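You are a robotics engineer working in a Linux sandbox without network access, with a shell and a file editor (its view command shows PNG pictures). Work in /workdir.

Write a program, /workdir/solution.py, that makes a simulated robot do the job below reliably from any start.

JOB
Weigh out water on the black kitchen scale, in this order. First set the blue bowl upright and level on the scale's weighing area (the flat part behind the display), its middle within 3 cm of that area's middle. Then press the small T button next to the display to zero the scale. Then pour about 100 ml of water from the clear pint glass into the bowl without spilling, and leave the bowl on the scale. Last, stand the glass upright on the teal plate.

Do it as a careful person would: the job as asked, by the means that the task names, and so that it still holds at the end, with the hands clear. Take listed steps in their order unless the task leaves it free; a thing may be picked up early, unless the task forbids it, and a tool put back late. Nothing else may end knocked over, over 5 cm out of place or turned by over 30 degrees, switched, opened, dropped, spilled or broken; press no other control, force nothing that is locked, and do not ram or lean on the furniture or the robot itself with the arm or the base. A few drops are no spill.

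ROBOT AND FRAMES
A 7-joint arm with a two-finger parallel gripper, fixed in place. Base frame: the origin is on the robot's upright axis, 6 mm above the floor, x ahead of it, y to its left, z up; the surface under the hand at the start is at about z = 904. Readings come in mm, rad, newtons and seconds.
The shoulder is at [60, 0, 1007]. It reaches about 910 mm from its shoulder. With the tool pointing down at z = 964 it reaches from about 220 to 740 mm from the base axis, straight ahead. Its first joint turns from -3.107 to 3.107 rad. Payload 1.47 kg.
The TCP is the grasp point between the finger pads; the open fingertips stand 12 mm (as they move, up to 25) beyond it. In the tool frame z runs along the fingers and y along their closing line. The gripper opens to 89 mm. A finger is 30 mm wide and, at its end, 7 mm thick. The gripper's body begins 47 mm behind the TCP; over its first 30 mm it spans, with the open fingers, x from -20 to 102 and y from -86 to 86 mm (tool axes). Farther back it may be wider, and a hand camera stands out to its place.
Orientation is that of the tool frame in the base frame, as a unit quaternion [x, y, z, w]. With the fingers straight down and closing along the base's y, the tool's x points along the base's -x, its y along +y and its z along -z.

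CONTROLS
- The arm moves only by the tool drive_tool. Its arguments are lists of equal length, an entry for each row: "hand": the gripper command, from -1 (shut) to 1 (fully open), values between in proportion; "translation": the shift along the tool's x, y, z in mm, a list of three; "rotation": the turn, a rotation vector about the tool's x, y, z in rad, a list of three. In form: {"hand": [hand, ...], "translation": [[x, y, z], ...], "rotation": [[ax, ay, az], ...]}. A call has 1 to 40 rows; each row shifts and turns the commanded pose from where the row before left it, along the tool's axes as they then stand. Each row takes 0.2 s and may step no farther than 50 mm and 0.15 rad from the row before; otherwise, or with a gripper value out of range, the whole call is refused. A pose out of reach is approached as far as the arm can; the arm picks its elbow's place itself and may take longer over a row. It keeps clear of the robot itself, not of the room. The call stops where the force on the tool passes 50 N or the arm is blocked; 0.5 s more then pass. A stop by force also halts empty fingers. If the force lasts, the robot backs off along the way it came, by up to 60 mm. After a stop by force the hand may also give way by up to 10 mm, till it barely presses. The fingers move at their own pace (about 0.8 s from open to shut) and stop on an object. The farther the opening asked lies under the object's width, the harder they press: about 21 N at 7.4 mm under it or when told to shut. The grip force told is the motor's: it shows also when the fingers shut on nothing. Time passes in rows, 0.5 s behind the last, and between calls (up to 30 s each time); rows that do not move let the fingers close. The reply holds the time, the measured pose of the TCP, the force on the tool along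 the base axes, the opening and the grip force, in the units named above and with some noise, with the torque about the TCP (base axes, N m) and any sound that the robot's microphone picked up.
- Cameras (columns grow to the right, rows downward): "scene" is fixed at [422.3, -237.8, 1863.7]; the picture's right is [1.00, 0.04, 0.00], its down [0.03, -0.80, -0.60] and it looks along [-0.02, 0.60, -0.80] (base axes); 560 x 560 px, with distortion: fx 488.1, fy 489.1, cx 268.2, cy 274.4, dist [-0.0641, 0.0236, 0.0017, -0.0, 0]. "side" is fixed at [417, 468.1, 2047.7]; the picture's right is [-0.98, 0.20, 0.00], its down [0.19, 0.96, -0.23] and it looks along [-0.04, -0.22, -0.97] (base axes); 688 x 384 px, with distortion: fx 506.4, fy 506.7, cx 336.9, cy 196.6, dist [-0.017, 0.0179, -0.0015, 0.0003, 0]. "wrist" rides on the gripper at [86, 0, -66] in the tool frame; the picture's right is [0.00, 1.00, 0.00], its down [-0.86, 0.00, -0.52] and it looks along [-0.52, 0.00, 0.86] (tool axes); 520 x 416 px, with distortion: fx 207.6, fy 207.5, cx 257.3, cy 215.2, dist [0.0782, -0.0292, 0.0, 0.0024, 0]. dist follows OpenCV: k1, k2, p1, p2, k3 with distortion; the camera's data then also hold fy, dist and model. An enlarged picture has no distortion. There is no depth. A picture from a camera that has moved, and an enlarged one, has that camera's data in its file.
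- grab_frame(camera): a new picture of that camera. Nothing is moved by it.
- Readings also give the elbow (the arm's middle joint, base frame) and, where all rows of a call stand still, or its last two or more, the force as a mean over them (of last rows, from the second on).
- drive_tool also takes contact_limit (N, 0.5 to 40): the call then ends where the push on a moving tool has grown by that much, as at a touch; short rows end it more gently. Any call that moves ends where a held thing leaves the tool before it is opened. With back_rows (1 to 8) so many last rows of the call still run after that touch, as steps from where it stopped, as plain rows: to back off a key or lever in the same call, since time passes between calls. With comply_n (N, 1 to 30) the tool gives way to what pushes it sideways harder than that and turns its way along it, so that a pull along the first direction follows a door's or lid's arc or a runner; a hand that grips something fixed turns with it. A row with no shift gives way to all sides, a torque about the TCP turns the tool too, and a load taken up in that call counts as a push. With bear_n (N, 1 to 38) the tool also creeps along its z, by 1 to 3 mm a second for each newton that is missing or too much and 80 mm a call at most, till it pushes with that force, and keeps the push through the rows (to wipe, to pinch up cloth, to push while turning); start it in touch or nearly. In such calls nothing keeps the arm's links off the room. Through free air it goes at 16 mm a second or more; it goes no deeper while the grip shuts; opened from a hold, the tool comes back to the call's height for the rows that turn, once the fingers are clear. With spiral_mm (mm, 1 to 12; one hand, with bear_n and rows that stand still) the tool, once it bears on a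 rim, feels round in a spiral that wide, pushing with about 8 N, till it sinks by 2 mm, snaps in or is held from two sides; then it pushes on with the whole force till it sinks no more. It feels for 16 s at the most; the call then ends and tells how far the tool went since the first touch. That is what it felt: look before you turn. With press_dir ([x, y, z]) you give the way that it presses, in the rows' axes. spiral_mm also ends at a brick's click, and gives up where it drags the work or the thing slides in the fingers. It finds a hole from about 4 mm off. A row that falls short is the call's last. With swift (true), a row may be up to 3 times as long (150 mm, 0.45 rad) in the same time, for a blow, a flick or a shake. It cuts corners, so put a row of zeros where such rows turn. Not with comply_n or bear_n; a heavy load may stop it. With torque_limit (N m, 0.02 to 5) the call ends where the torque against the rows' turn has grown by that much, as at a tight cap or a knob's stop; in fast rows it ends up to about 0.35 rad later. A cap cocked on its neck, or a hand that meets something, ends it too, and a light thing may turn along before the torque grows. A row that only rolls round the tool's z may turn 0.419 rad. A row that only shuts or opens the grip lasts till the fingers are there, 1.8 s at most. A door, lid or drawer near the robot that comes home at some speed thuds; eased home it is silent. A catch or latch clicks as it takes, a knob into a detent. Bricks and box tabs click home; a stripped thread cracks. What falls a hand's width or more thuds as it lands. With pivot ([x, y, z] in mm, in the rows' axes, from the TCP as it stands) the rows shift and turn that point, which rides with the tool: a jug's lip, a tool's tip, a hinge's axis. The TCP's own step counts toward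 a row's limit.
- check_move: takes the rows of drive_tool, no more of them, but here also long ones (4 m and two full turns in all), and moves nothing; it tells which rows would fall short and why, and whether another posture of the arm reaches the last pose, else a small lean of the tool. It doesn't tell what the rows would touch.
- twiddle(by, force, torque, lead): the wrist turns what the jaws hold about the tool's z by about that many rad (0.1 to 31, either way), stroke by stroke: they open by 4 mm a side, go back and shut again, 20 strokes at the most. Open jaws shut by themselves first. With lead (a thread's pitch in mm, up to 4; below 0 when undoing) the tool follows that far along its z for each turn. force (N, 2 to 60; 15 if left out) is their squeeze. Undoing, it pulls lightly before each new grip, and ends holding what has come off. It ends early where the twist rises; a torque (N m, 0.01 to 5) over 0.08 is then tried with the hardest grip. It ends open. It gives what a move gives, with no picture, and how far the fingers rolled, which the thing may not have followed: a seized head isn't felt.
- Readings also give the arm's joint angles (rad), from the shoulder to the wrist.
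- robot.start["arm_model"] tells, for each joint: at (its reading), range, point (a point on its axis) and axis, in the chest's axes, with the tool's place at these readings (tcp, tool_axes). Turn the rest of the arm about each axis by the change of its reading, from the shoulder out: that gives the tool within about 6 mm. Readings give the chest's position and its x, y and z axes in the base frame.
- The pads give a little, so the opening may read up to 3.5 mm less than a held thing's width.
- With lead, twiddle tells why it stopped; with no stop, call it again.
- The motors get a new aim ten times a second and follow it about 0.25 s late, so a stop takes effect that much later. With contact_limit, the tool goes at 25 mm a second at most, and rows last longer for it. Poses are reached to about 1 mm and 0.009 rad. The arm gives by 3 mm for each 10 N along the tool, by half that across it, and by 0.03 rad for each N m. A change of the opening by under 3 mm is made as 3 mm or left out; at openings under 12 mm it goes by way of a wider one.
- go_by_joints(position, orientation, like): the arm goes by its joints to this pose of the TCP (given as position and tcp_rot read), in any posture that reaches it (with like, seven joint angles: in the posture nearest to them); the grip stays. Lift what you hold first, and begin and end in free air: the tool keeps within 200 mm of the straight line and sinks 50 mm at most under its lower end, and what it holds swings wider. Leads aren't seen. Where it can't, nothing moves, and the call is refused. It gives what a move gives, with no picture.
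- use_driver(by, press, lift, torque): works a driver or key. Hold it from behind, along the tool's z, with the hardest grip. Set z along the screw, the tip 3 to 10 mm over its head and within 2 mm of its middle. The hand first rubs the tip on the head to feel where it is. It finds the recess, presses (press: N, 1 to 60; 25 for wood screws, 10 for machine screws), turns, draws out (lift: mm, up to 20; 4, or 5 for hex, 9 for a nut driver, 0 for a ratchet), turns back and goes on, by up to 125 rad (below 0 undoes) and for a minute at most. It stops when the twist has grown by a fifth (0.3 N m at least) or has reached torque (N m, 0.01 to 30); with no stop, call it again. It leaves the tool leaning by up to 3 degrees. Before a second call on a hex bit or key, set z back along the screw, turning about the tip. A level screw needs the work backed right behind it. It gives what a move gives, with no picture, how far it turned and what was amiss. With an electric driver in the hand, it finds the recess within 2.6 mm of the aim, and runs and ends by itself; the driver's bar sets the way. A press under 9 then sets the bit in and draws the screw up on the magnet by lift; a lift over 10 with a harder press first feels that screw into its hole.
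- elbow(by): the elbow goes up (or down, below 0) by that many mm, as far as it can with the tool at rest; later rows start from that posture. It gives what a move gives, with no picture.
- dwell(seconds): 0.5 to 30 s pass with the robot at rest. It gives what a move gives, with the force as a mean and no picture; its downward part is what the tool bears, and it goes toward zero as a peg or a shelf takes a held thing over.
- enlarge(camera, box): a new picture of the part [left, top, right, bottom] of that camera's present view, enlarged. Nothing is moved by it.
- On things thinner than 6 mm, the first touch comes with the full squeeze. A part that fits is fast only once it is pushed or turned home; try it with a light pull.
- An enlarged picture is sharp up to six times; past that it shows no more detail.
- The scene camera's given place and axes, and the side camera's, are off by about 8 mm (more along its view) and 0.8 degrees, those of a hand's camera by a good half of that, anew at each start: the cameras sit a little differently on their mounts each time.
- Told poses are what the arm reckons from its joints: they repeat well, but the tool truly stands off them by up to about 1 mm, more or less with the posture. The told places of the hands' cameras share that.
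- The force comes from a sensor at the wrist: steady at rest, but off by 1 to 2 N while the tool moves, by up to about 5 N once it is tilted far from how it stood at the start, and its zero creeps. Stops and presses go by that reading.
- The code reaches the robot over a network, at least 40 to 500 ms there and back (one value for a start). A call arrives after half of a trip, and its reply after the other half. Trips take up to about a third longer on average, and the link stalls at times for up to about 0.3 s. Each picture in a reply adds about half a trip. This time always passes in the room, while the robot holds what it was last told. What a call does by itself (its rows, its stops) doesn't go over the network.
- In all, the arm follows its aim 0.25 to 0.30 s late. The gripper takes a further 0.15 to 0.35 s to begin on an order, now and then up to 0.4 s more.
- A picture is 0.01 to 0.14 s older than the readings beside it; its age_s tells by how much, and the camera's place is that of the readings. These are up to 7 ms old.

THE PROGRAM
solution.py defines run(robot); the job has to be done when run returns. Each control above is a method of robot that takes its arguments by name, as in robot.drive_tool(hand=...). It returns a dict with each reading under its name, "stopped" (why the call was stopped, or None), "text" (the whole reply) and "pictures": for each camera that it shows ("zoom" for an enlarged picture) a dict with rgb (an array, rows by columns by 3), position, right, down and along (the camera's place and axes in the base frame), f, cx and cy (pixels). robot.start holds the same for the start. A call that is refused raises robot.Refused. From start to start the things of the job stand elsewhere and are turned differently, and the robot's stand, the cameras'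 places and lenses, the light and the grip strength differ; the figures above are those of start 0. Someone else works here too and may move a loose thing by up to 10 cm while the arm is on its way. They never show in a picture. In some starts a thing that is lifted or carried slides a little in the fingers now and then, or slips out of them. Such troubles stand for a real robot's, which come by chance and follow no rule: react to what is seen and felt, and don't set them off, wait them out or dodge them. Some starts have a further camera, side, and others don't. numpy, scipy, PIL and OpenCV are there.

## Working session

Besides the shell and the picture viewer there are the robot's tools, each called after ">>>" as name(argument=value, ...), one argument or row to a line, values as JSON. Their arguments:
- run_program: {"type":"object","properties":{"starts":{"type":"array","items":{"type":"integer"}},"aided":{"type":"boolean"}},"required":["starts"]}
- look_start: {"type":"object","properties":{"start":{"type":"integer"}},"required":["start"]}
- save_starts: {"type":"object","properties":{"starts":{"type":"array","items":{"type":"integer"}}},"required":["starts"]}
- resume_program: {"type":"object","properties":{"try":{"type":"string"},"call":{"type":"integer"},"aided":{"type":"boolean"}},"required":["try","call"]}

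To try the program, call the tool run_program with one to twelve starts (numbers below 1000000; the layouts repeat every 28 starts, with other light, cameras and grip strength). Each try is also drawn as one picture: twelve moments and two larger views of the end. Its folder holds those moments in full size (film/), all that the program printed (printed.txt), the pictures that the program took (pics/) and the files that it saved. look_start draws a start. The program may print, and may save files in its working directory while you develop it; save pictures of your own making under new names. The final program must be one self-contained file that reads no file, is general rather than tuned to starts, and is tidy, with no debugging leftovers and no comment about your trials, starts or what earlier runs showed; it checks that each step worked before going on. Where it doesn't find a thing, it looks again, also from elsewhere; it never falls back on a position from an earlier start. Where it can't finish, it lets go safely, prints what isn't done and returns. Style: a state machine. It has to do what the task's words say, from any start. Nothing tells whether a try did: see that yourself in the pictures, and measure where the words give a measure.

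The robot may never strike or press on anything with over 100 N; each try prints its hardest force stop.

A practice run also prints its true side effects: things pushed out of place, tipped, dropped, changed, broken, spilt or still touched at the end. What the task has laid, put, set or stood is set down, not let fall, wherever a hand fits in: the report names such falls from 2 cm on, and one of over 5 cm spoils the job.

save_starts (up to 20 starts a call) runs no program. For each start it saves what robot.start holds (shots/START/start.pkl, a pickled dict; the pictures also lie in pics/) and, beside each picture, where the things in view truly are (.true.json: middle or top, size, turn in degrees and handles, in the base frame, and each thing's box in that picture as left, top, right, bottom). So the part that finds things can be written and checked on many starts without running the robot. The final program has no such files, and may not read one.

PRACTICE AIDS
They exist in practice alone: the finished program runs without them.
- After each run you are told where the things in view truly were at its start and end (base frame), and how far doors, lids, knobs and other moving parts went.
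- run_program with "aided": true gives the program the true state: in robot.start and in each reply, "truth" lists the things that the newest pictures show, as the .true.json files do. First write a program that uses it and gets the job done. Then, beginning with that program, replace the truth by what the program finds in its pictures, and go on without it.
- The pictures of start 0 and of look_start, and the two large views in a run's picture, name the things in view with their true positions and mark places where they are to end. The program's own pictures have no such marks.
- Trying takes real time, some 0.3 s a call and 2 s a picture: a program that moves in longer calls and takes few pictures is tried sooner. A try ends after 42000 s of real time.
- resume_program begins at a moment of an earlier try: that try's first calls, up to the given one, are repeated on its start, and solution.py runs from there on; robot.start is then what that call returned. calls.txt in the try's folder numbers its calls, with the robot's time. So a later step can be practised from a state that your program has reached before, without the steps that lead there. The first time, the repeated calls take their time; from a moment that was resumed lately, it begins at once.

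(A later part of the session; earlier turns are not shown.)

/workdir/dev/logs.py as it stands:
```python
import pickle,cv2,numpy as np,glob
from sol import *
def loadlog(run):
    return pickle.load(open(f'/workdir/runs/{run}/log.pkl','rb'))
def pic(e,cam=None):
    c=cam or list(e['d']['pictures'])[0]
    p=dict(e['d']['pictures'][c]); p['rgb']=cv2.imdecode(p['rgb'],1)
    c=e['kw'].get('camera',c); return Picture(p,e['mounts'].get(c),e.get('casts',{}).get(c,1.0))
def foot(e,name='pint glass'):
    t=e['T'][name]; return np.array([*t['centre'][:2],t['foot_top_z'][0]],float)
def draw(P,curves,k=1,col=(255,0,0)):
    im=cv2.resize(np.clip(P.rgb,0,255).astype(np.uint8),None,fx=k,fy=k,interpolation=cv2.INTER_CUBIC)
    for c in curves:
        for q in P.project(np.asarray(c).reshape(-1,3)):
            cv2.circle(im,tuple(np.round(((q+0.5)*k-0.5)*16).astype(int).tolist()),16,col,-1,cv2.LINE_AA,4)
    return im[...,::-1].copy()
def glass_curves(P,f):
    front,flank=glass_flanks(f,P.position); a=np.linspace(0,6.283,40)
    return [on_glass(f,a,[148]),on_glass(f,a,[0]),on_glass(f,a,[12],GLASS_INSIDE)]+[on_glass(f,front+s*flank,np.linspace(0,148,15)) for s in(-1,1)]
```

```bash
cd /workdir && cat src/h_job.py
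```

```text
# ---------------------------------------------------------------- poses of the hand

Grip = collections.namedtuple("Grip", "height pitch short")     # of the TCP: over the glass's foot, before its axis
LEVEL_GRIP = Grip(70.0, 0.0, 0.0)           # to pour with
STEEP_GRIP = Grip(85.0, 20 * DEG, 8.0)      # to reach over the bowl with
BOWL_OPENING = 36.0
LIP_SHORT = 10.0                # the lip stays this far short of the bowl's middle
POUR_RATE = 8 * DEG             # per second, while the water runs
POUR_HOLD = 1.6                 # seconds at the last tilt
POUR_LAG = 3.6 * DEG            # the water stands this much over the lip when the hold ends
TOP_UP_GAIN = 0.55 * DEG        # a second hold lets the water sink this much farther


def leaning(bearing, lean, camera_side):
    """Tool axes that point down, and by `lean` toward `bearing`; the camera toward `camera_side`."""
    upright = axes_from(-UP, heading(camera_side))
    return turn(heading(bearing - np.pi / 2) * lean) @ upright


def level(bearing):
    """Tool axes that point level toward `bearing`, the camera on top."""
    return axes_from(heading(bearing), UP)


def bearing_of(pose):
    return np.arctan2(pose[1][1, 2], pose[1][0, 2])


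def glass_grip(foot, bearing, grip):
    """The pose that points toward `bearing` and holds the glass upright on this foot."""
    return foot + UP * grip.height - heading(bearing) * grip.short, level(bearing) @ turn([0, -grip.pitch, 0])


def bowl_grip(foot, bearing):
    """The pose that pinches the bowl's wall, on the side that faces away from `bearing`."""
    axes = leaning(bearing, BOWL_WALL_LEAN, bearing + np.pi / 2)
    top, radius = BOWL[-1]
    return foot + UP * top - heading(bearing) * (radius - 2) + 18 * axes[:, 2], axes


def button_press(button, axes):
    """The pose in which the lowest edge of the shut fingertips touches the button."""
    lowest = np.append(-np.tanh(axes[2, :2] / 0.08) * [11, 3], SHUT_TIP)
    return button - axes @ lowest, axes


def pouring_pose(bowl, bearing, grip_height, tilt):
    """The lowest clear pose that holds the glass at this tilt with its lip over the bowl."""
    axes = level(bearing) @ turn(UP * tilt)
    lip = bowl + UP * (BOWL[-1, 0] + 15) - level(bearing)[:, 1] * LIP_SHORT
    pose = lip - axes @ [GLASS[1, 0] - grip_height, GLASS[1, 1], 0], axes
    balls = np.vstack([hand_balls(pose, 2 * radius_at(GLASS, grip_height + 15)), glass_balls(pose, grip_height)])
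    margin, lift = np.interp(tilt, [15 * DEG, 50 * DEG], [35, 10]), 0.0
    while (lack := margin - gap_to_round(balls, bowl - UP * lift, BOWL)) > 0.2:
        lift += lack
    return shifted(pose, UP * lift)


def pouring_tilts(first, onset, last):
    """The tilt in each row of one pour: up to where water runs, evenly on, a hold, and briskly back."""
    tilts = [first]
    while tilts[-1] < last:
        rate = np.interp(tilts[-1], [onset - 8 * DEG, onset - 2 * DEG], [20 * DEG, POUR_RATE])
        tilts.append(tilts[-1] + rate * ROW_TIME)
    forth = np.interp(tilts[1:], [first, tilts[-1]], [first, last])
    return [*forth, *[last] * round(POUR_HOLD / ROW_TIME), *np.arange(last - 4 * DEG, first - 6 * DEG, -6 * DEG)]


# ---------------------------------------------------------------- knowing the way about

FREE_AIR = 250.0                # over the counter, the TCP is clear of everything
ENOUGH_ROOM = 25.0
OUTLINES = {"bowl": BOWL, "glass": GLASS, "plate": PLATE}
VIEWS = {"scale": (0, 240, 15), "bowl": (60, 210, 15), "plate": (0, 300, 30), "glass": (70, 240, 45)}


class Workplace:
    """What stands where on the counter, how to look for it, and how to get about among it."""

    def __init__(self, robot):
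        self.arm, self.eyes = Arm(robot), Eyes(robot)
        self.linkage, self.posture = self.arm.linkage, FROM_ABOVE
        self.counter, self.scale = ROUGH_COUNTER_Z, None
        self.places = {}
        self.held = None

    def room(self, balls, ignore=()):
        """The least room between the balls and the things on the counter."""
        gaps = [gap_to_scale(balls, self.scale) if name == "scale" else gap_to_round(balls, place, OUTLINES[name])
                for name, place in self.places.items() if name not in (*ignore, self.held)]
        return min(gaps, default=np.inf)

    def choose(self, options, posture, opening, ignore=(), least=3.0):
        """Of options (cost, poses), the poses within reach that leave most room at least cost."""
        rooms = [min(self.room(hand_balls(pose, opening), ignore) for pose in poses) for _, poses in options]
        merits = [min(room, ENOUGH_ROOM) - cost for room, (cost, _) in zip(rooms, options)]
        best, best_merit = None, -np.inf
        for index in np.argsort(merits)[::-1]:
            (cost, poses), room = options[index], min(rooms[index], ENOUGH_ROOM)
            if merits[index] <= best_merit:
                break
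            for pose in poses:
                angles = self.linkage.solve(pose, posture) if room >= least else None
                room = -np.inf if angles is None else min(room, self.room(self.linkage.balls(angles)))
            if room >= least and room - cost > best_merit:
                best, best_merit = poses, room - cost
        if best is None:
            raise Trouble("there is no clear way for the hand")
        return best

    def in_free_air(self, pose, posture):
        """A pose in free air over this one, and its joint angles."""
        raised = raised_to(pose, self.counter + FREE_AIR)
        for inward in (0, 40, 80, 120, -40):
            over = shifted(raised, -inward * heading(self.linkage.bearing(pose[0])))
            angles = self.linkage.solve(over, posture)
            if angles is not None:
                return over, angles
        return raised, None

    def rise(self):
        if self.arm.pose[0][2] < self.counter + FREE_AIR - 15:
            self.arm.move(self.in_free_air(self.arm.pose, self.posture)[0])

    def travel_over(self, pose, posture):
        """Takes the empty hand through free air to over a pose."""
        over, angles = self.in_free_air(pose, posture)
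        if angles is None:
            raise Trouble("the place is out of reach")
        self.rise()
        self.arm.swing(over, angles)
        self.posture = posture

    def face(self, point, distance, lean, aside=0, camera_side=90):
        """Points the empty hand at a point from free air (angles in degrees)."""
        bearing = self.linkage.bearing(point)
        options = []
        for more, turned, farther in itertools.product(range(-20, 31, 10), range(-60, 61, 30), (0, 40, 90)):
            axes = leaning(bearing + (aside + turned) * DEG, (lean + more) * DEG, bearing + (camera_side + turned) * DEG)
            pose = backed((point, axes), distance + farther)
            if pose[0][2] > self.counter + FREE_AIR - 15:
                options.append((abs(more) + abs(turned) / 4 + farther / 10, [pose]))
        self.travel_over(self.choose(options, FROM_ABOVE, FULL_OPENING)[0], FROM_ABOVE)

    def on_scale(self, foot):
        return np.all(np.abs((foot - self.scale.at(SCALE_MIDDLE)) @ self.scale.axes)[:2] < SCALE_HALF)

    def note_scale(self, scale):
        self.scale, self.places["scale"] = scale, scale.at(DISPLAY / 2)

    def spot(self, name, picture):
        """Notes where a thing stands in this picture; tells whether it was seen."""
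        if name == "scale":
            scale = find_scale(picture, self.counter + SCALE_HEIGHT)
            if not scale or (self.held and np.cos(scale.yaw - self.scale.yaw) < 0.5):
                return False
            self.note_scale(scale)
            return True
        if name == "glass":
            foot, score = find_glass(picture, self.places[name])
        elif name == "plate":
            foot, score = find_plate(picture, self.counter)
        else:
            foot, score = find_bowl(picture, self.counter + SCALE_HEIGHT)
            if foot is None or not self.on_scale(foot):
                foot, score = find_bowl(picture, self.counter)
        if score > 0.38:
            self.places[name] = foot
        return score > 0.38

    def spot_roughly(self, name, pictures):
        """As `spot`, but anywhere in several pictures."""
        if name != "glass":
            return any(self.spot(name, picture) for picture in pictures)
        foot = guess_glass(pictures, self.counter)
        if foot is not None:
            self.places[name] = foot
        return foot is not None

    def look_closely(self, name):
        """Looks with the wrist camera where a thing is thought to be; tells whether it was seen."""
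        height, distance, lean = VIEWS[name]
        for aside in (15, 60, -30):
            self.face(self.places[name] + UP * height, distance, lean, aside, aside + 80)
            if self.spot(name, self.eyes.take("wrist")):
                return True
        return False

    def locate(self, name):
        """Finds a thing with the empty hand: where it was, or else by a look round the counter."""
        if name in self.places and self.look_closely(name):
            return
        for bearing in (None, 0, -45, -80, 40, 75):
            if bearing is not None:
                self.face(self.linkage.shoulder * [1, 1, 0] + 580 * heading(bearing * DEG) + UP * self.counter, 400, 30)
            if self.spot_roughly(name, self.eyes.take_all()) and self.look_closely(name):
                return
        self.places.pop(name, None)
        raise Trouble(f"the {name} is not to be seen upright anywhere")

    def has_moved(self, name, slack, cameras):
        """Looks again through the first of these cameras that shows the thing."""
        before, scale = self.places[name], self.scale
        for camera in cameras:
            picture = self.eyes.take(camera)
            if self.held == "glass" and camera == "wrist":
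                picture.black_out(glass_balls(self.arm.pose, LEVEL_GRIP.height)[:, :3])
            if self.spot(name, picture):
                break
        if apart(self.places[name], before) > slack:
            return True
        self.places[name], self.scale = before, scale
        return False

    def reading(self, cameras):
        """The grams on the display once two pictures agree, or None."""
        values = []
        for camera in cameras:
            for _ in range(3):
                picture = self.eyes.close_up(camera, self.scale.at(np.vstack([DISPLAY_CORNERS, BUTTON])), 45)
                found = measure_scale(picture, self.scale.pan[2]) if picture else None
                grams = read_display(picture, found[1]) if found else None
                if grams is None:
                    break
                if camera == "wrist" and not self.held:
                    self.note_scale(found[0])
                if values and abs(grams - values[-1]) <= 1:
                    return grams
                values.append(grams)
        return None


# ---------------------------------------------------------------- the job

WANTED = 100.0
CLOSE_ENOUGH = 9.0
CARRY_HEIGHT = 123.0            # of the glass's foot over the counter, clear of the bowl
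WIDENING = 0.14                 # of the fingers' opening, for each mm that the glass slides down
MOST_VISITS = 8                 # to any one state
STEPS = {"bowl": "set the bowl on the scale", "tare": "zero the scale",
         "pour": "pour about 100 ml into the bowl", "glass": "stand the glass on the plate"}


class Job(Workplace):
    """The state machine: each state is a method that returns the next state."""

    def __init__(self, robot):
        super().__init__(robot)
        self.done = set()
        self.way_out = None         # where the hand backs off to when it is low among the things
        self.picked_at = None       # the pose in which the held thing was gripped
        self.last_opening = None    # of the fingers on the held thing
        self.grip, self.slid = LEVEL_GRIP, 0.0
        self.water = None           # ml in the glass before the first pour
        self.poured, self.last_tilt = 0, None

    # ---- handling

    def close_in(self, name, grip, stations):
        """Goes to a grip in stages with a look before each; False if the thing has been moved."""
        place = self.places[name]
        self.way_out = self.arm.pose
        for back in (*stations, 0):
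            if not self.spot(name, self.eyes.take("wrist")):
                raise Trouble(f"the {name} is no longer before the hand")
            shift = self.places[name] - place
            if np.linalg.norm(shift) > 10:
                self.back_off()
                return False
            if self.arm.move(backed(shifted(grip, shift), back), speed=25, touch=3):
                raise Trouble(f"the fingers met something on the way to the {name}")
        return True

    def take_up(self, name, lift):
        """Shuts the fingers on a thing and lifts it."""
        self.arm.set_opening(0)
        self.held, self.picked_at, self.last_opening = name, self.arm.pose, self.arm.opening
        self.check_hold()
        self.way_out = None
        self.arm.move(raised_to(self.arm.pose, self.arm.pose[0][2] + lift), speed=60)
        self.check_hold()

    def is_holding(self):
        low, high = {"bowl": (1.5, 20), "glass": (60, 86)}[self.held]
        return low < self.arm.opening < high

    def check_hold(self):
        if not self.is_holding():
            raise Trouble(f"the {self.held} is not between the fingers")

    def measure_slide(self):
        """Finds how far the glass has slid down in the fingers; tells whether it is seen to hang straight."""
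        self.check_hold()
        farther = max(0.0, self.arm.opening - self.last_opening) / WIDENING
        self.slid, self.last_opening = self.slid + farther, self.arm.opening
        if self.grip is not LEVEL_GRIP:
            return False
        felt = self.grip.height + self.slid
        seen = height_of_grip(self.eyes.take("wrist"), self.arm.pose, felt - 4 - 0.3 * farther, felt + 28)
        if seen is not None:
            self.slid = seen - self.grip.height
        return seen is not None

    def set_down(self, down):
        """Lowers the held thing to about this pose till it bears, lets go and backs off."""
        if not self.arm.move(shifted(down, -15 * UP), speed=12, touch=3):
            raise Trouble(f"the {self.held} did not come to rest")
        self.let_go()

    def let_go(self):
        self.arm.set_opening(BOWL_OPENING if self.held == "bowl" else FULL_OPENING)
        self.held, self.way_out = None, self.way_out or backed(self.arm.pose, 100)
        self.back_off()

    def back_off(self):
        way_out, self.way_out = self.way_out, None
        if way_out:
            self.arm.move(way_out, speed=80)

    def holding_glass(self, place, bearing, height):
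        """The pose that holds the glass's foot this high over the counter."""
        return glass_grip(np.append(place[:2], self.counter + height + self.slid), bearing, self.grip)

    def carry(self, goal):
        """Takes the glass upright to a pose, round the robot's own axis."""
        ends = np.array([self.arm.pose[0], goal[0]]) - self.linkage.shoulder
        way = self.arm.line(goal, 110, 0.45)
        for i, pose in enumerate(way):
            share = np.linalg.norm(pose[0] - self.arm.pose[0]) / (np.linalg.norm(ends[1] - ends[0]) + 1e-6)
            outward = np.interp(share, [0, 1], apart(ends, 0)) - apart(pose[0], self.linkage.shoulder)
            way[i] = shifted(pose, outward * heading(self.linkage.bearing(pose[0])))
        self.arm.follow(way)
        self.check_hold()

    # ---- states

    def calibrate(self):
        """Finds the scale, and from several views of it how the cameras sit."""
        self.locate("scale")
        wholes, views, fixed_views = [], [], {}
        for aside, lean, camera_side in ((0, 25, 0), (-90, 25, 50), (0, 10, 100), (90, 25, 150)):
            self.face(self.places["scale"], 250, lean, aside, camera_side)
            wholes.append(self.eyes.take("wrist"))
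            self.spot("scale", wholes[-1])
            points = self.scale.at(np.vstack([DISPLAY_CORNERS, BUTTON, LOGO]))
            views.append(view_of_marks(self.eyes.close_up("wrist", points, 35, wholes[-1]), self.scale))
            for camera in self.eyes.fixed:
                if not fixed_views.get(camera):
                    fixed_views[camera] = view_of_marks(self.eyes.close_up(camera, points, 55), self.scale)
        self.note_scale(self.eyes.fit_wrist([view for view in views if view], self.scale))
        self.counter = self.scale.pan[2] - SCALE_HEIGHT
        for camera, view in fixed_views.items():
            if view:
                self.eyes.fit_fixed(camera, view, self.scale)
        pictures = self.eyes.take_all() + [self.eyes.corrected("wrist", whole.data) for whole in wholes[:-1]]
        for name in OUTLINES:
            self.spot_roughly(name, pictures)
        return self.pick_bowl

    def pick_bowl(self):
        self.locate("bowl")
        foot = self.places["bowl"]
        grips = [(abs(a) / 8, bowl_grip(foot, self.linkage.bearing(foot) + a * DEG)) for a in range(-75, 76, 15)]
        hover, _, grip = self.choose([(cost, [backed(g, 100), backed(g, 50), g]) for cost, g in grips],
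                                     FROM_ABOVE, BOWL_OPENING, ignore=["bowl"])
        self.arm.set_opening(BOWL_OPENING, wait=False)
        self.arm.move(hover)
        if not self.close_in("bowl", grip, (70, 45)):
            raise Trouble("the bowl has been moved")
        self.take_up("bowl", self.scale.pan[2] + 22 - foot[2])
        return self.place_bowl

    def place_bowl(self):
        pan = self.scale.pan
        grips = [(abs(a) / 8, bowl_grip(pan, self.linkage.bearing(pan) + a * DEG)) for a in range(-75, 61, 15)]
        _, over, down, *_ = self.choose(
            [(cost, [*between(self.arm.pose, shifted(g, UP * 22), [0.5, 1]), g, backed(g, 50), backed(g, 100)])
             for cost, g in grips], FROM_ABOVE, BOWL_OPENING)
        self.arm.move(over, speed=80, rate=0.4)
        self.check_hold()
        if self.has_moved("scale", 15, self.eyes.trusted()):
            return self.place_bowl
        self.set_down(down)
        return self.check_bowl

    def check_bowl(self):
        """Sees whether the bowl stands in the middle of the scale, and goes on from there."""
        self.locate("glass")
        self.locate("scale")
        grams = self.reading(self.eyes.trusted())
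        if not self.spot("bowl", self.eyes.take("wrist")) or apart(self.places["bowl"], self.scale.pan) > 15:
            self.done -= {"bowl"} if self.last_tilt else {"bowl", "tare"}
            return self.pick_bowl
        self.done.add("bowl")
        if not self.last_tilt and ("tare" not in self.done or grams not in (0, 1)):
            return self.tare
        if self.last_tilt and grams is not None:
            self.note_poured(grams)
        return None if "glass" in self.done else self.pick_glass

    def tare(self):
        button = self.scale.at(BUTTON)
        bearing, options = self.linkage.bearing(button), []
        leans = [(0, 0), *itertools.product((8, 16, 24), range(0, 360, 30))]
        for (lean, toward), camera_side in itertools.product(leans, range(-60, 151, 15)):
            press = button_press(button, leaning(bearing + toward * DEG, lean * DEG, bearing + camera_side * DEG))
            options.append((lean / 4 + 25 * abs(press[1][2, 0]) + abs(camera_side - 90) / 40,
                            [backed(press, b) for b in (150, 100, 70, 50, 30, 12, 0)]))
        hover, *_, near, press = self.choose(options, FROM_ABOVE, 0, ignore=["scale"])
        for force in (6, 14, 25, 38):
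            self.travel_over(hover, FROM_ABOVE)
            self.arm.set_opening(0)
            self.arm.move(hover)
            self.way_out = hover
            if self.arm.move(near, speed=25, touch=3):
                raise Trouble("the hand met something on the way to the button")
            self.arm.move(shifted(press, -UP * (6 + 0.35 * force)), speed=8, touch=force)
            self.back_off()
            grams = self.reading(self.eyes.trusted()) if self.look_closely("scale") else None
            if grams in (0, 1):
                self.done.add("tare")
                return self.pick_glass
            if grams is None or apart(self.scale.at(BUTTON), button) > 5:
                break
        raise Trouble("the display does not show zero")

    def pick_glass(self):
        self.locate("plate")
        self.locate("glass")
        foot = self.places["glass"]
        grips = [(abs(a - 50) / 10, glass_grip(foot, self.linkage.bearing(foot) + a * DEG, self.grip))
                 for a in range(10, 136, 5)]
        ready, _, grip, _ = self.choose(
            [(cost, [backed(g, 110), backed(g, 55), g, shifted(g, UP * CARRY_HEIGHT)]) for cost, g in grips],
            FROM_THE_SIDE, FULL_OPENING, ignore=["glass"])
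        self.travel_over(ready, FROM_THE_SIDE)
        self.arm.set_opening(FULL_OPENING)
        for height in (115, 60, 0):
            if self.has_moved("glass", 12, ["wrist"]):
                raise Trouble("the glass has been moved")
            self.arm.move(shifted(ready, UP * height), speed=100)
        self.water = self.water or self.measure_water()
        if not self.close_in("glass", grip, (85, 60)):
            raise Trouble("the glass has been moved")
        self.slid = 0.0
        self.take_up("glass", CARRY_HEIGHT)
        return self.place_glass if self.poured > WANTED - CLOSE_ENOUGH else self.pour

    def measure_water(self):
        foot = self.places["glass"]
        picture = self.eyes.close_up("wrist", on_glass(foot, np.arange(8.0), np.tile(GLASS[:, 0], 4)), 15)
        foot, score = find_glass(picture, foot, 12) if picture else (None, 0)
        water = water_in_glass(picture, foot) if score > 0.38 else None
        if not water:
            raise Trouble("the water line is not seen")
        return water

    def pour(self):
        if not self.measure_slide() or self.slid > 30:
            raise Trouble("the glass has slid too far in the fingers")
        bowl, grip_height = self.places["bowl"], self.grip.height + self.slid
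        onset = tilt_that_keeps(self.water - self.poured)
        lag = self.last_tilt - onset - TOP_UP_GAIN if self.poured else POUR_LAG
        first, last = onset - 22 * DEG, tilt_that_keeps(self.water - WANTED) + lag
        bearings = [(abs(a - 60) / 5, self.linkage.bearing(bowl) + a * DEG) for a in range(30, 111, 10)]
        upright, *_ = self.choose([(cost, [pouring_pose(bowl, b, grip_height, t) for t in (0, first, last)])
                                   for cost, b in bearings], FROM_THE_SIDE, self.arm.opening)
        bearing = bearing_of(upright)
        lean_in = [pouring_pose(bowl, bearing, grip_height, t) for t in np.linspace(0, first, 11)]
        pouring = [pouring_pose(bowl, bearing, grip_height, t) for t in pouring_tilts(first, onset, last)]
        self.carry(upright)
        if self.has_moved("bowl", 12, self.eyes.trusted()):
            raise Trouble("the bowl has been moved")
        if not self.measure_slide() or abs(self.grip.height + self.slid - grip_height) > 5:
            return self.pour
        self.arm.follow(lean_in[1:])
        self.check_hold()
        self.last_tilt = last
        self.arm.follow(pouring)
        self.arm.follow(lean_in[-2::-1])
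        return self.weigh

    def weigh(self):
        """Reads the display, looking past the held glass."""
        display = self.scale.at(DISPLAY)
        self.measure_slide()
        for liked in (-10, -45, 15):
            options = []
            for side, distance, off_axis in itertools.product(range(-90, 31, 15), (290, 360), (50, 42)):
                bearing = self.scale.yaw + (side + 180 - off_axis) * DEG
                point = display + distance * heading(self.scale.yaw + side * DEG) + 66 * heading(bearing)
                options.append((abs(side - liked) + distance / 10 - off_axis,
                                [self.holding_glass(point, bearing, CARRY_HEIGHT)]))
            self.carry(self.choose(options, FROM_THE_SIDE, self.arm.opening)[0])
            grams = self.reading(self.eyes.trusted())
            if grams is not None:
                self.note_poured(grams)
                return self.place_glass if self.poured > WANTED - CLOSE_ENOUGH else self.pour
        raise Trouble("the display cannot be read past the glass")

    def note_poured(self, grams):
        print(f"The scale shows {grams} g.")
        self.poured = grams
        if WANTED - CLOSE_ENOUGH < grams < WANTED + 2 * CLOSE_ENOUGH:
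            self.done.add("pour")

    def place_glass(self):
        self.measure_slide()
        outward, options = self.linkage.bearing(self.places["plate"]), []
        for a, short in itertools.product(range(5, 111, 5), (0, 18)):
            foot, bearing = self.places["plate"] - short * heading(outward), outward + a * DEG
            down = self.holding_glass(foot, bearing, PLATE_FLOOR)
            over = self.holding_glass(foot - 30 * heading(outward), bearing, CARRY_HEIGHT)
            options.append((abs(a - 40) / 10 + short, [over, shifted(down, UP * 40), down, backed(down, 100)]))
        try:
            over, _, down, _ = self.choose(options, FROM_THE_SIDE, FULL_OPENING, ignore=["plate"],
                                           least=15 if self.grip is LEVEL_GRIP else 5)
        except Trouble:
            self.put_back()
            self.grip = STEEP_GRIP
            return self.pick_glass
        bearing = bearing_of(down)
        foot = down[0] + heading(bearing) * self.grip.short
        self.carry(over)
        for height in (80, 40):
            self.measure_slide()
            self.carry(self.holding_glass(foot, bearing, height))
            if self.has_moved("plate", 15, self.eyes.trusted()[::-1]):
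                self.carry(over)
                return self.place_glass
        self.measure_slide()
        self.set_down(self.holding_glass(foot, bearing, PLATE_FLOOR))
        self.places["glass"] = np.append(foot[:2], self.counter + PLATE_FLOOR)
        return self.check_glass

    def check_glass(self):
        if not self.spot("glass", self.eyes.take("wrist")):
            self.locate("glass")
        self.locate("plate")
        if apart(self.places["glass"], self.places["plate"]) > 30:
            raise Trouble("the glass does not stand in the middle of the plate")
        self.done.add("glass")
        return self.check_bowl

    def recover(self):
        """Puts back what is held, and frees the hand."""
        if self.held and self.is_holding():
            self.put_back()
        elif self.held:
            self.let_go()
        self.back_off()
        self.rise()
        return self.check_bowl if "wrist" in self.eyes.mounts else self.calibrate

    def put_back(self):
        down = self.picked_at
        if self.held == "bowl":
            self.arm.move(raised_to(self.arm.pose, down[0][2] + 40), speed=60)
            self.arm.move(shifted(down, UP * 40), speed=80, rate=0.4)
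        else:
            self.measure_slide()
            self.carry(self.holding_glass(self.arm.pose[0], bearing_of(self.arm.pose), CARRY_HEIGHT))
            for height in (CARRY_HEIGHT, 40):
                self.carry(shifted(down, UP * (height + self.slid)))
                self.measure_slide()
            down = shifted(down, UP * self.slid)
        self.set_down(down)

    def attempt(self, state):
        try:
            return state()
        except (Trouble, self.arm.robot.Refused) as trouble:
            print(f"Trouble: {trouble}.")
            return self.recover

    def run(self):
        state, visits = self.calibrate, collections.Counter()
        while state and visits[state] < MOST_VISITS:
            visits[state] += 1
            state = self.attempt(state)
        if state:
            self.attempt(self.recover)
        for name, step in STEPS.items():
            if name not in self.done:
                print(f"Not done: {step}.")


def run(robot):
    Job(robot).run()
```

```bash
cd /workdir && cat dev/gfeat.py dev/gfit.py dev/gdata.py
```

```text
from logs import *
from multiprocessing import Pool
def mkpic(d):
    P=pic(d['e']); P.grey=P.rgb.min(axis=2); return P
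NAMES='bottom wet wetmin mid dry drymin drysigned rimN rimF rimmin wall counter tint bottomU wetU'.split()
def feats(edges,feet):
    P=edges.picture; front,flank=glass_flanks(feet,P.position)
    bc=on_glass(feet, front + HALF_RING, GLASS_INSIDE[:1, 0], GLASS_INSIDE)
    b=edges.along(bc, signed=True)
    W=[edges.along(on_glass(feet, front + s * flank, np.linspace(14,38,5)[::s], GLASS_INSIDE), signed=True) for s in(-1,1)]
    WU=[edges.along(on_glass(feet, front + s * flank, np.linspace(14,38,5)[::s], GLASS_INSIDE)) for s in(-1,1)]
    M=[edges.along(on_glass(feet, front + s * flank, np.linspace(45,80,5))) for s in(-1,1)]
    Dr=[edges.along(on_glass(feet, front + s * flank, np.linspace(85,142,7))) for s in(-1,1)]
    Ds=[edges.along(on_glass(feet, front + s * flank, np.linspace(85,142,7)[::-s]),signed=True) for s in(-1,1)]
    R=[edges.along(on_glass(feet, front + h + HALF_RING, GLASS[1:, 0])) for h in(0,np.pi)]
    colour=P.colour_at(on_glass(feet, front+np.linspace(-.8,.8,7),[24],GLASS_INSIDE))+10
    wall=np.percentile(P.grey_at(on_glass(feet, front + np.linspace(0.8, 2 * np.pi - 0.8, 11), [110])),20,axis=-1)+10
    counter=np.median(P.grey_at(feet[..., None, :] + 45 * heading(front + np.linspace(-1, 1, 7))),axis=-1)+10
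    c=colour.min(axis=0); tint=np.log(colour.max(axis=0)/c)
    return np.stack([b,np.mean(W,0),np.min(W,0),np.mean(M,0),np.mean(Dr,0),np.min(Dr,0),np.mean(Ds,0),*R,np.min(R,0),np.clip(np.log(c/wall)/.4,-1,1),np.clip(np.log(c/counter)/.2,-1,1),np.clip(tint/.4,0,1),edges.along(bc),np.mean(WU,0)],-1)
W0=np.array([.2,.2,0,.1,.25,0,0,.12,.12,0,.05,.03,-.03,0,0])
def one(d):
    P=mkpic(d); f=d['foot']; out=[]
    v=(f+UP*70-P.position); dist=np.linalg.norm(v); ok=dist<480 and unit(v)@P.axes[:,2]>0.8 and apart(f,P.position)>100
    ref=f if ok else P.position+P.axes[:,2]*350
    coarse,fine=(Edges(P,max(0.8,b/P.pixel_size(ref))) for b in(2.2,1.3))
    def refine(p):
        ab=p+grid(*[np.arange(-4,4.1,1)]*2).reshape(-1,3); F=feats(fine,ab); k=np.argmax(F@W0); return ab[k],F[k]
    if ok: out.append((1,*refine(f)))
    feet=(grid(*[np.arange(-480,480,6)]*2)+[*P.position[:2],f[2]]).reshape(-1,3)
    feet=feet[P.holds(P.project(feet+UP*70))&(apart(feet,P.position)>70)&(np.linalg.norm(feet+UP*70-P.position,axis=1)<520)&(apart(feet,f)>22)]
    if len(feet):
        s=feats(coarse,feet)@W0
        for _ in range(6):
            p=feet[np.argmax(s)]; s[apart(feet,p)<20]=-9; out.append((0,*refine(p)))
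    return [(d['run'],d['i'],d['where'],d['poured'],bool(d['plate']),y,apart(p,f),F) for y,p,F in out]
if __name__=='__main__':
    D=[d for d in pickle.load(open('/tmp/gdata.pkl','rb')) if d['cam']=='wrist']
    with Pool(2) as p: A=sum(p.map(one,D,8),[])
    pickle.dump(A,open('/tmp/gfeat.pkl','wb'))
from gfeat import *
from scipy.optimize import minimize
A=pickle.load(open('/tmp/gfeat.pkl','rb')); A=[a for a in A if not a[5] or 'glass' in a[2] or (a[2].startswith('check_bowl>locate') and a[7]@W0>0.4)]
X=np.array([a[7] for a in A]); y=np.array([a[5] for a in A])
np.set_printoptions(precision=2,suppress=True,linewidth=200); print(NAMES,y.sum())
def rep(w,t):
    s=X@w; print(t,w,'\n  pos',np.percentile(s[y==1],[0,1,3,10,50]),'neg',np.percentile(s[y==0],[50,90,99,99.7,100]))
    print('  ',[(A[j][0][4:],A[j][1],A[j][2][:22]) for j in np.argsort(np.where(y,s,9))[:5]],[(A[j][0][4:],A[j][1],round(A[j][6])) for j in np.argsort(-np.where(y,-9,s))[:6]])
    near=(y==0)&np.array([a[6]<170 for a in A]); print('   near neg',np.percentile(s[near],[99,100]))
rep(W0,'W0')
def W(**k): return np.array([k.get(n,0) for n in NAMES])
rep(W(bottom=.3,wet=.14,mid=.1,dry=.2,drysigned=.08,rimN=.09,rimF=.09,counter=.03,wall=.03,tint=-.05),'hand')
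rep(W(bottom=.3,wet=.14,mid=.12,dry=.24,rimN=.1,rimF=.1,counter=.03,wall=.03),'hand2')
rep(W(bottom=.28,wetU=.16,mid=.1,dry=.16,drysigned=.12,rimN=.09,rimF=.09,counter=.03,wall=.03),'hand3')
print('pos err',np.percentile([a[6] for a in A if a[5]],[50,90,100]))
from logs import *; import os
D=[]
for run in sorted(os.listdir('/workdir/runs')):
    if run<'011' or not os.path.exists(f'/workdir/runs/{run}/log.pkl'): continue
    L=loadlog(run); w=89; poured=False; seen=[]; casts={}
    for i,e in enumerate(L):
        w=e['d'].get('gripper_width',w)
        if run>'013' and e['where']=='pour': poured=True
        if e['name']=='enlarge' and e['kw']['camera'] not in casts:
            P=pic(e); sc=find_scale(P,e['T']['kitchen scale pan']['top'][2])
            if sc: casts[e['kw']['camera']]=colour_cast(P,sc)
        if e['name']!='grab_frame' or 60<w<86 or e['kw']['camera'] not in e['mounts']: continue
        e['casts']=dict(casts); P=pic(e); f=foot(e)
        key=np.concatenate([P.position,f*3,P.axes.ravel()*100,[poured*100]])
        if any(np.abs(key-k).max()<15 for k in seen): continue
        seen.append(key)
        D.append(dict(run=run,i=i,e={k:e[k] for k in('d','kw','mounts','casts')},where=e['where'],cam=e['kw']['camera'],foot=f,poured=poured,plate=apart(f,foot(e,'side plate'))<50,z=foot(e,'side plate')[2]))
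pickle.dump(D,open('/tmp/gdata.pkl','wb')); print(len(D),collections.Counter((d['cam'],d['poured'],bool(d['plate'])) for d in D))
```

```bash
cd /workdir && cat src/e_water.py src/f_arm.py src/g_eyes.py; cat dev/t_start.py dev/t_grip.py dev/t_level.py dev/ed.py dev/logs.py
```

```text
# ---------------------------------------------------------------- the water

SLICE = 0.1
SLICE_HEIGHTS = np.arange(GLASS_INSIDE[0, 0] + SLICE / 2, GLASS_INSIDE[1, 0], SLICE)
SLICE_RADII = radius_at(GLASS_INSIDE, SLICE_HEIGHTS)
RIM_UNDERSIDE = 147.0


def water_line(picture, foot):
    """(clearness, height) of the water line in a glass that is seen from its side."""
    front, _ = glass_flanks(foot, picture.position)
    heights, angles = np.arange(0, 160, 0.1), np.linspace(-1.1, 1.1, 80)
    wall = picture.grey_at(on_glass(foot, front + angles, heights[:, None], GLASS_INSIDE))
    rise = 5 * ndimage.gaussian_filter1d(np.log(wall + 20), 5, axis=0, order=1)

    def lowest_edge(slopes, low, high):
        strength = np.median(slopes, axis=1) * ((heights > low) & (heights < high))
        clear = (strength > 0.03) & (strength == ndimage.maximum_filter1d(strength, 15))
        return (strength[clear][0], heights[clear][0]) if clear.any() else (0.0, (low + high) / 2)

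    floor = GLASS_INSIDE[0, 0]
    bottom, line = lowest_edge(rise, floor - 4, floor + 4), lowest_edge(-rise, 20, 135)
    rim = lowest_edge(rise[:, np.abs(angles) > 0.6], RIM_UNDERSIDE - 4.5, RIM_UNDERSIDE + 4.5)
    return bottom[0] * line[0], np.interp(line[1], [bottom[1], rim[1]], [floor, RIM_UNDERSIDE])


def water_in_glass(picture, foot):
    """The ml in a glass that stands about on this foot, or None if no water line shows."""
    feet = foot + grid(*[(-1.5, 0, 1.5)] * 2).reshape(-1, 3)
    clearness, height = max(water_line(picture, place) for place in feet)
    if not clearness:
        return None
    return np.sum(np.pi * SLICE_RADII[SLICE_HEIGHTS < height] ** 2) * SLICE / 1000


def water_kept(tilt):
    """The ml that the glass holds at this tilt when it is full to its lip."""
    top, lip = GLASS_INSIDE[1]
    dry = np.clip((lip - (top - SLICE_HEIGHTS) / np.tan(tilt)) / SLICE_RADII, -1, 1)
    return np.sum(SLICE_RADII ** 2 * (np.arccos(dry) - dry * np.sqrt(1 - dry ** 2))) * SLICE / 1000


def tilt_that_keeps(volume):
    low, high = 10 * DEG, 88 * DEG
    volume = np.clip(volume, water_kept(high) + 1, water_kept(low) - 1)
    return brentq(lambda tilt: water_kept(tilt) - volume, low, high)


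# ---------------------------------------------------------------- the arm

ROW_TIME = 0.2
FULL_OPENING = 89.0
SHUT_TIP = 25.0                 # from the TCP to the shut fingertips
FROM_ABOVE = np.array([0.0, 0.0, 0.0, 1.6, 0.0, 1.3, -1.2])      # joint angles, facing straight ahead
FROM_THE_SIDE = np.array([-0.4, 0.2, 0.0, 2.0, 1.9, 1.2, -2.0])
MAST = np.array([-98.0, 177.0, 0.0])                             # the pole on the robot's own stand


class Linkage:
    """The arm's kinematics, from the model that the robot tells."""

    def __init__(self, start):
        model, chest = start["arm_model"], np.array(start["chest position"])
        self.zero, self.limits = np.array(model["at"]), np.array(model["range"]) + [0.12, -0.12]
        self.limits[3] = 0.45, 2.85     # the elbow neither stretched nor folded up
        self.points, self.directions = np.array(model["point"]) + chest, unit(np.array(model["axis"]))
        self.tcp, self.tool = np.array(model["tcp"]) + chest, np.array(model["tool_axes"]).T
        self.shoulder = self.points[0]

    def bearing(self, point):
        return np.arctan2(*(point - self.shoulder)[1::-1])

    def chain(self, angles):
        """The tool's pose, and a point and the direction of each joint's axis."""
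        axes, shift, points, directions = np.eye(3), np.zeros(3), [], []
        steps = turn(self.directions * (angles - self.zero)[:, None])
        for point, direction, step in zip(self.points, self.directions, steps):
            points.append(axes @ point + shift)
            directions.append(axes @ direction)
            shift, axes = shift + axes @ (point - step @ point), axes @ step
        return (axes @ self.tcp + shift, axes @ self.tool), np.array(points), np.array(directions)

    def solve(self, pose, posture):
        """Joint angles for a pose, elbow up and near this posture; None if out of reach."""
        angles = posture + np.eye(7)[0] * self.bearing(pose[0])
        ease = np.array([1, 1, 0.05, 1, 1, 1, 1])
        for _ in range(40):
            (position, axes), points, directions = self.chain(angles)
            miss = np.concatenate([(pose[0] - position) / 300, axes @ turn_between(axes, pose[1])])
            if np.linalg.norm(miss) < 2e-3:
                return angles if apart(points[2:4], MAST).min() > 135 else None
            slopes = np.vstack([np.cross(directions, position - points).T / 300, directions.T]) * ease
            step = ease * (slopes.T @ np.linalg.solve(slopes @ slopes.T + 1e-3 * np.eye(6), miss))
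            angles = np.clip(angles + step * min(1, 0.4 / np.abs(step).max()), *self.limits.T)
        return None

    def balls(self, angles):
        """Balls (x, y, z, radius) that cover the wrist and the forearm."""
        (position, axes), points, directions = self.chain(angles)
        elbow, wrist = points[3], points[5]
        middles = [wrist + side * directions[5] for side in (-45, 0, 45)]
        middles += [(wrist + position - 200 * axes[:, 2]) / 2]
        forearm = np.linspace(wrist, elbow, 6)[1:]
        return np.vstack([np.column_stack([middles, [52] * 4]), np.column_stack([forearm, [70] * 5])])


def hand_balls(pose, opening):
    """Balls (x, y, z, radius) that cover the fingers, the gripper and its camera."""
    tip, half = SHUT_TIP - 13 * (opening / FULL_OPENING) ** 2, opening / 2
    balls = [(86, 0, -70, 24), (60, 0, -100, 18), (0, 0, -160, 42), (0, 0, -200, 45), (0, 0, -245, 47)]
    for side in (-1, 1):
        balls += [(x, side * (half + 5), tip - back, 7) for x in (-8, 8) for back in (7, 20, 33, 46)]
        balls += [(0, side * (half + 18), tip - 58, 16), (0, side * (half + 29), tip - 78, 16)]
        balls += [(x, side * 32, -74, 22) for x in (-15, 15)]
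        balls += [(0, side * 16, z, 39) for z in (-95, -125)]
    balls = np.array(balls, float)
    return np.column_stack([pose[0] + balls[:, :3] @ pose[1].T, balls[:, 3]])


def glass_balls(pose, grip_height):
    """Points (x, y, z, 0) on the wall of the glass in the hand."""
    angles, heights = np.meshgrid(np.arange(0, 360, 30) * DEG, np.linspace(*GLASS[:, 0], 12))
    wall = on_glass(-UP * grip_height, angles.ravel(), heights.ravel())
    return np.column_stack([pose[0] + wall[:, ::-1] @ pose[1].T, np.zeros(len(wall))])


def gap_to_round(balls, foot, outline):
    """The least room between any of the balls and a round thing."""
    heights = np.linspace(0, outline[-1, 0], 15)
    aside = np.maximum(apart(balls[:, :3], foot)[:, None] - radius_at(outline, heights), 0)
    return np.min(np.hypot(aside, balls[:, 2:3] - foot[2] - heights) - balls[:, 3:])


def gap_to_scale(balls, scale):
    local = (balls[:, :3] - scale.at(SCALE_MIDDLE)) @ scale.axes
    outside = np.maximum(np.column_stack([np.abs(local[:, :2]) - SCALE_HALF, local[:, 2]]), 0)
    return np.min(np.linalg.norm(outside, axis=1) - balls[:, 3])


def shifted(pose, by):
    return pose[0] + by, pose[1]


def raised_to(pose, z):
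    return shifted(pose, UP * max(0.0, z - pose[0][2]))


def backed(pose, by):
    return shifted(pose, -by * pose[1][:, 2])


def between(a, b, shares):
    twist = turn_between(a[1], b[1])
    return [(a[0] + s * (b[0] - a[0]), a[1] @ turn(s * twist)) for s in shares]


class Arm:
    """Moves in base-frame poses, and keeps the newest readings."""

    def __init__(self, robot):
        self.robot, self.linkage, self.hand = robot, Linkage(robot.start), 1.0
        self.note(robot.start)

    def note(self, reply):
        self.pose = np.array(reply["position"], float), Rotation.from_quat(reply["tcp_rot"]).as_matrix()
        self.angles, self.opening = np.array(reply["joint angles"]), reply["gripper_width"]
        self.force = np.array(reply.get("mean force", reply["wrist_force"]), float)
        return reply["stopped"]

    def rows(self, poses):
        steps = list(zip([self.pose, *poses], poses))
        return {"hand": [self.hand] * len(steps),
                "translation": [(a[1].T @ (b[0] - a[0])).tolist() for a, b in steps],
                "rotation": [turn_between(a[1], b[1]).tolist() for a, b in steps]}

    def follow(self, poses, touch=None):
        """Goes through the poses, one a row.  With `touch` (N), tells whether a touch ended it."""
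        options = {"contact_limit": touch} if touch else {}
        for first in range(0, len(poses), 40):
            stopped = self.note(self.robot.drive_tool(**self.rows(poses[first:first + 40]), **options))
            if stopped and touch and "as much as was asked" in stopped:
                return True
            if stopped:
                raise Trouble(stopped)
        position, axes = poses[-1]
        if np.linalg.norm(self.pose[0] - position) > 12 or np.linalg.norm(turn_between(self.pose[1], axes)) > 0.06:
            raise Trouble("the hand fell short of its aim")
        return False

    def line(self, pose, speed, rate):
        """Poses along a straight line that start and end softly (speed in mm/s, rate in rad/s)."""
        seconds = max(np.linalg.norm(pose[0] - self.pose[0]) / speed,
                      np.linalg.norm(turn_between(self.pose[1], pose[1])) / rate)
        pace = np.concatenate([[0.3, 0.7], np.ones(max(0, int(np.ceil(seconds / ROW_TIME)) - 2)), [0.7, 0.3]])
        return between(self.pose, pose, np.cumsum(pace) / pace.sum())

    def move(self, pose, speed=200.0, rate=0.65, touch=None):
        return self.follow(self.line(pose, speed, rate), touch)

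    def swing(self, pose, angles):
        """Goes by the joints, in free air."""
        try:
            stopped = self.note(self.robot.go_by_joints(
                position=pose[0].tolist(), orientation=Rotation.from_matrix(pose[1]).as_quat().tolist(),
                like=angles.tolist()))
        except self.robot.Refused:
            lowest = min(self.pose[0][2], pose[0][2])
            count = int(np.abs(angles - self.angles).sum() / 0.06) + 2
            way = [self.linkage.chain(a)[0] for a in np.linspace(self.angles, angles, count)]
            stopped = self.follow([raised_to(p, lowest) for p in way] + [pose])
        if stopped:
            raise Trouble(stopped)

    def set_opening(self, opening, wait=True):
        self.hand = float(np.clip(2 * opening / FULL_OPENING - 1, -1, 1))
        if wait:
            self.follow([self.pose] * 3)

    def rest(self, seconds):
        self.note(self.robot.dwell(seconds=seconds))


# ---------------------------------------------------------------- the cameras

MOUNT_DOUBT = {"wrist": np.array([4.0] * 3 + [0.5 * DEG] * 3), "fixed": np.array([8.0, 8.0, 15.0] + [0.8 * DEG] * 3)}


def view_of_marks(picture, rough):
    """(picture, points on the scale's top, their pixels) for a roughly known scale, or None."""
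    found = measure_scale(picture, rough.pan[2]) if picture else None
    if not found or np.cos(found[0].yaw - rough.yaw) < 0.5:
        return None
    scale, pixels = found
    logo = logo_pixel(picture, scale)
    if logo is None:
        return picture, DISPLAY_CORNERS, pixels
    return picture, np.vstack([DISPLAY_CORNERS, LOGO]), np.vstack([pixels, logo])


def mark_misses(view, mount, scale):
    """By how many mm the marks of a view (picture, points, pixels) miss those of the scale."""
    picture, points, pixels = view
    picture = picture.remounted(mount)
    return ((picture.project(scale.at(points)) - pixels) * picture.pixel_size(scale.pan)).ravel()


class Eyes:
    """Takes pictures, and corrects them for each camera's colour cast and how it truly sits on its mount."""

    def __init__(self, robot):
        self.robot = robot
        self.first = dict(robot.start["pictures"])
        self.fixed = [name for name in self.first if name != "wrist"]
        self.mounts, self.casts = {}, {}

    def corrected(self, camera, data):
        return Picture(data, self.mounts.get(camera), self.casts.get(camera, 1.0))

    def take(self, camera):
        return self.corrected(camera, self.robot.grab_frame(camera=camera)["pictures"][camera])

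    def take_all(self):
        return [self.take(camera) for camera in (*self.fixed, "wrist")]

    def trusted(self):
        """The cameras whose mounts are known, the wrist's first."""
        return list(self.mounts)

    def close_up(self, camera, points, margin, whole=None):
        """An enlarged picture of these points and `margin` mm around; None if out of view."""
        if whole is None:
            whole = self.take(camera) if camera == "wrist" else self.corrected(camera, self.first[camera])
        pixels = whole.project(points)
        if not whole.holds(pixels).all():
            return None
        margin /= whole.pixel_size(points[0])
        box = np.clip([pixels.min(axis=0) - margin, pixels.max(axis=0) + margin], 0, whole.size)
        data = self.robot.enlarge(camera=camera, box=box.round().astype(int).ravel().tolist())["pictures"]["zoom"]
        return self.corrected(camera, data)

    def fit_wrist(self, views, scale):
        """Finds the wrist camera's mount and the scale's place from views of its marks."""
        if len(views) < 3:
            raise Trouble("the scale's display is not seen clearly")

        def misses(x):
            seen = [mark_misses(view, x[:6], Scale(x[6:9], x[9])) for view in views]
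            return np.concatenate([*seen, 0.3 * x[:6] / MOUNT_DOUBT["wrist"]])
        fit = least_squares(misses, [*np.zeros(6), *scale.pan, scale.yaw], x_scale="jac")
        if np.abs(fit.fun).max() > 3:
            raise Trouble("the views of the scale do not agree")
        scale = Scale(fit.x[6:9], fit.x[9])
        self.trust("wrist", fit.x[:6], views[0], scale)
        return scale

    def fit_fixed(self, camera, view, scale):
        """Finds a fixed camera's mount from its view of the scale, whose place is known."""
        fit = least_squares(lambda x: np.concatenate([mark_misses(view, x, scale), 0.3 * x / MOUNT_DOUBT["fixed"]]),
                            np.zeros(6), x_scale="jac")
        if np.abs(fit.fun).max() < 1.5:
            self.trust(camera, fit.x, view, scale)

    def trust(self, camera, mount, view, scale):
        self.mounts[camera], self.casts[camera] = mount, colour_cast(Picture(view[0].data, mount), scale)


from common import *
from sol import *
import time,sys
for s in starts():
    d,T=load(s); out='%3d'%s
    for cam in ('scene','side','wrist'):
        if cam not in d['pictures']: continue
        P=Picture(d['pictures'][cam]); t=time.time()
        sc=find_scale(P,926)
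        out+=' | '+('S %3.0f %4.0f'%(apart(sc.pan,np.array(T['kitchen scale pan']['top'])),(sc.yaw/DEG-T['kitchen scale pan']['yaw']+180)%360-180) if sc else 'S   -    -')
        for f,n in ((find_bowl,'prep bowl'),(find_plate,'side plate')):
            p,sh=f(P,908.)
            out+=' %s %3.0f %.2f'%(n[5].upper(),apart(p,np.array(T[n]['centre'])),sh) if p is not None else ' %s   -    -'%n[5].upper()
    print(out,'%.2f'%(time.time()-t))
from logs import *; import os,time,sys
from mont import mont
def cases():
  for run in sorted(os.listdir('/workdir/runs')):
    if run<'011' or not os.path.exists(f'/workdir/runs/{run}/log.pkl'): continue
    L=loadlog(run); pose=None
    for i,e in enumerate(L):
        if 'tcp_rot' in e['d']: pose=np.array(e['d']['position'],float),Rotation.from_quat(e['d']['tcp_rot']).as_matrix(); w=e['d']['gripper_width']
        if e['name']=='grab_frame' and e['kw']['camera']=='wrist' and 60<w<86 and 'reading' not in e['where']:
            t=e['T']['pint glass']; c=pose[1].T@(np.array(t['centre'])-pose[0])
            yield run,i,e,pose,w,c,t['tilt']
if __name__=='__main__':
    ims=[];lab=[]
    for run,i,e,pose,w,c,tilt in cases():
        if (run,i) in [('013_start21',k) for k in (84,93,99,120,122,124)]+[('013_start26',85),('013_start26',91)] or (run=='012_start14' and abs(pose[1][2,2])>0.2 and len(ims)<1):
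            ims.append(pic(e).rgb[...,::-1]); lab.append(f'{run} {i} {np.round(c)} t{tilt}')
    mont(ims,3,620,496,labels=lab)
from logs import *; import os
for run in sorted(os.listdir('/workdir/runs')):
    if run<'011' or not os.path.exists(f'/workdir/runs/{run}/log.pkl'): continue
    for i,e in enumerate(loadlog(run)):
        if e['name']=='enlarge' and 'pick_glass' in e['where']:
            P=pic(e); f=foot(e); g,s=find_glass(P,f,12)
            print(run,i,np.round(g-f,1),'%.2f'%s,water_in_glass(P,g),np.round([water_line(P,g+d)[1] for d in grid(*[(-1.5,0,1.5)]*2).reshape(-1,3)],1))
class F:
    def __init__(s,p): s.p='/workdir/src/'+p; s.s=open(s.p).read()
    def rep(s,a,b):
        assert s.s.count(a)==1,(s.s.count(a),a); s.s=s.s.replace(a,b); open(s.p,'w').write(s.s)
    def cut(s,a,b,new):
        i=s.s.index(a); j=s.s.index(b,i); s.s=s.s[:i]+new+s.s[j:]; open(s.p,'w').write(s.s)
import pickle,cv2,numpy as np,glob
from sol import *
def loadlog(run):
    return pickle.load(open(f'/workdir/runs/{run}/log.pkl','rb'))
def pic(e,cam=None):
    c=cam or list(e['d']['pictures'])[0]
    p=dict(e['d']['pictures'][c]); p['rgb']=cv2.imdecode(p['rgb'],1)
    c=e['kw'].get('camera',c); return Picture(p,e['mounts'].get(c),e.get('casts',{}).get(c,1.0))
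def foot(e,name='pint glass'):
    t=e['T'][name]; return np.array([*t['centre'][:2],t['foot_top_z'][0]],float)
def draw(P,curves,k=1,col=(255,0,0)):
    im=cv2.resize(np.clip(P.rgb,0,255).astype(np.uint8),None,fx=k,fy=k,interpolation=cv2.INTER_CUBIC)
    for c in curves:
        for q in P.project(np.asarray(c).reshape(-1,3)):
            cv2.circle(im,tuple(np.round(((q+0.5)*k-0.5)*16).astype(int).tolist()),16,col,-1,cv2.LINE_AA,4)
    return im[...,::-1].copy()
def glass_curves(P,f):
    front,flank=glass_flanks(f,P.position); a=np.linspace(0,6.283,40)
    return [on_glass(f,a,[148]),on_glass(f,a,[0]),on_glass(f,a,[12],GLASS_INSIDE)]+[on_glass(f,front+s*flank,np.linspace(0,148,15)) for s in(-1,1)]
```

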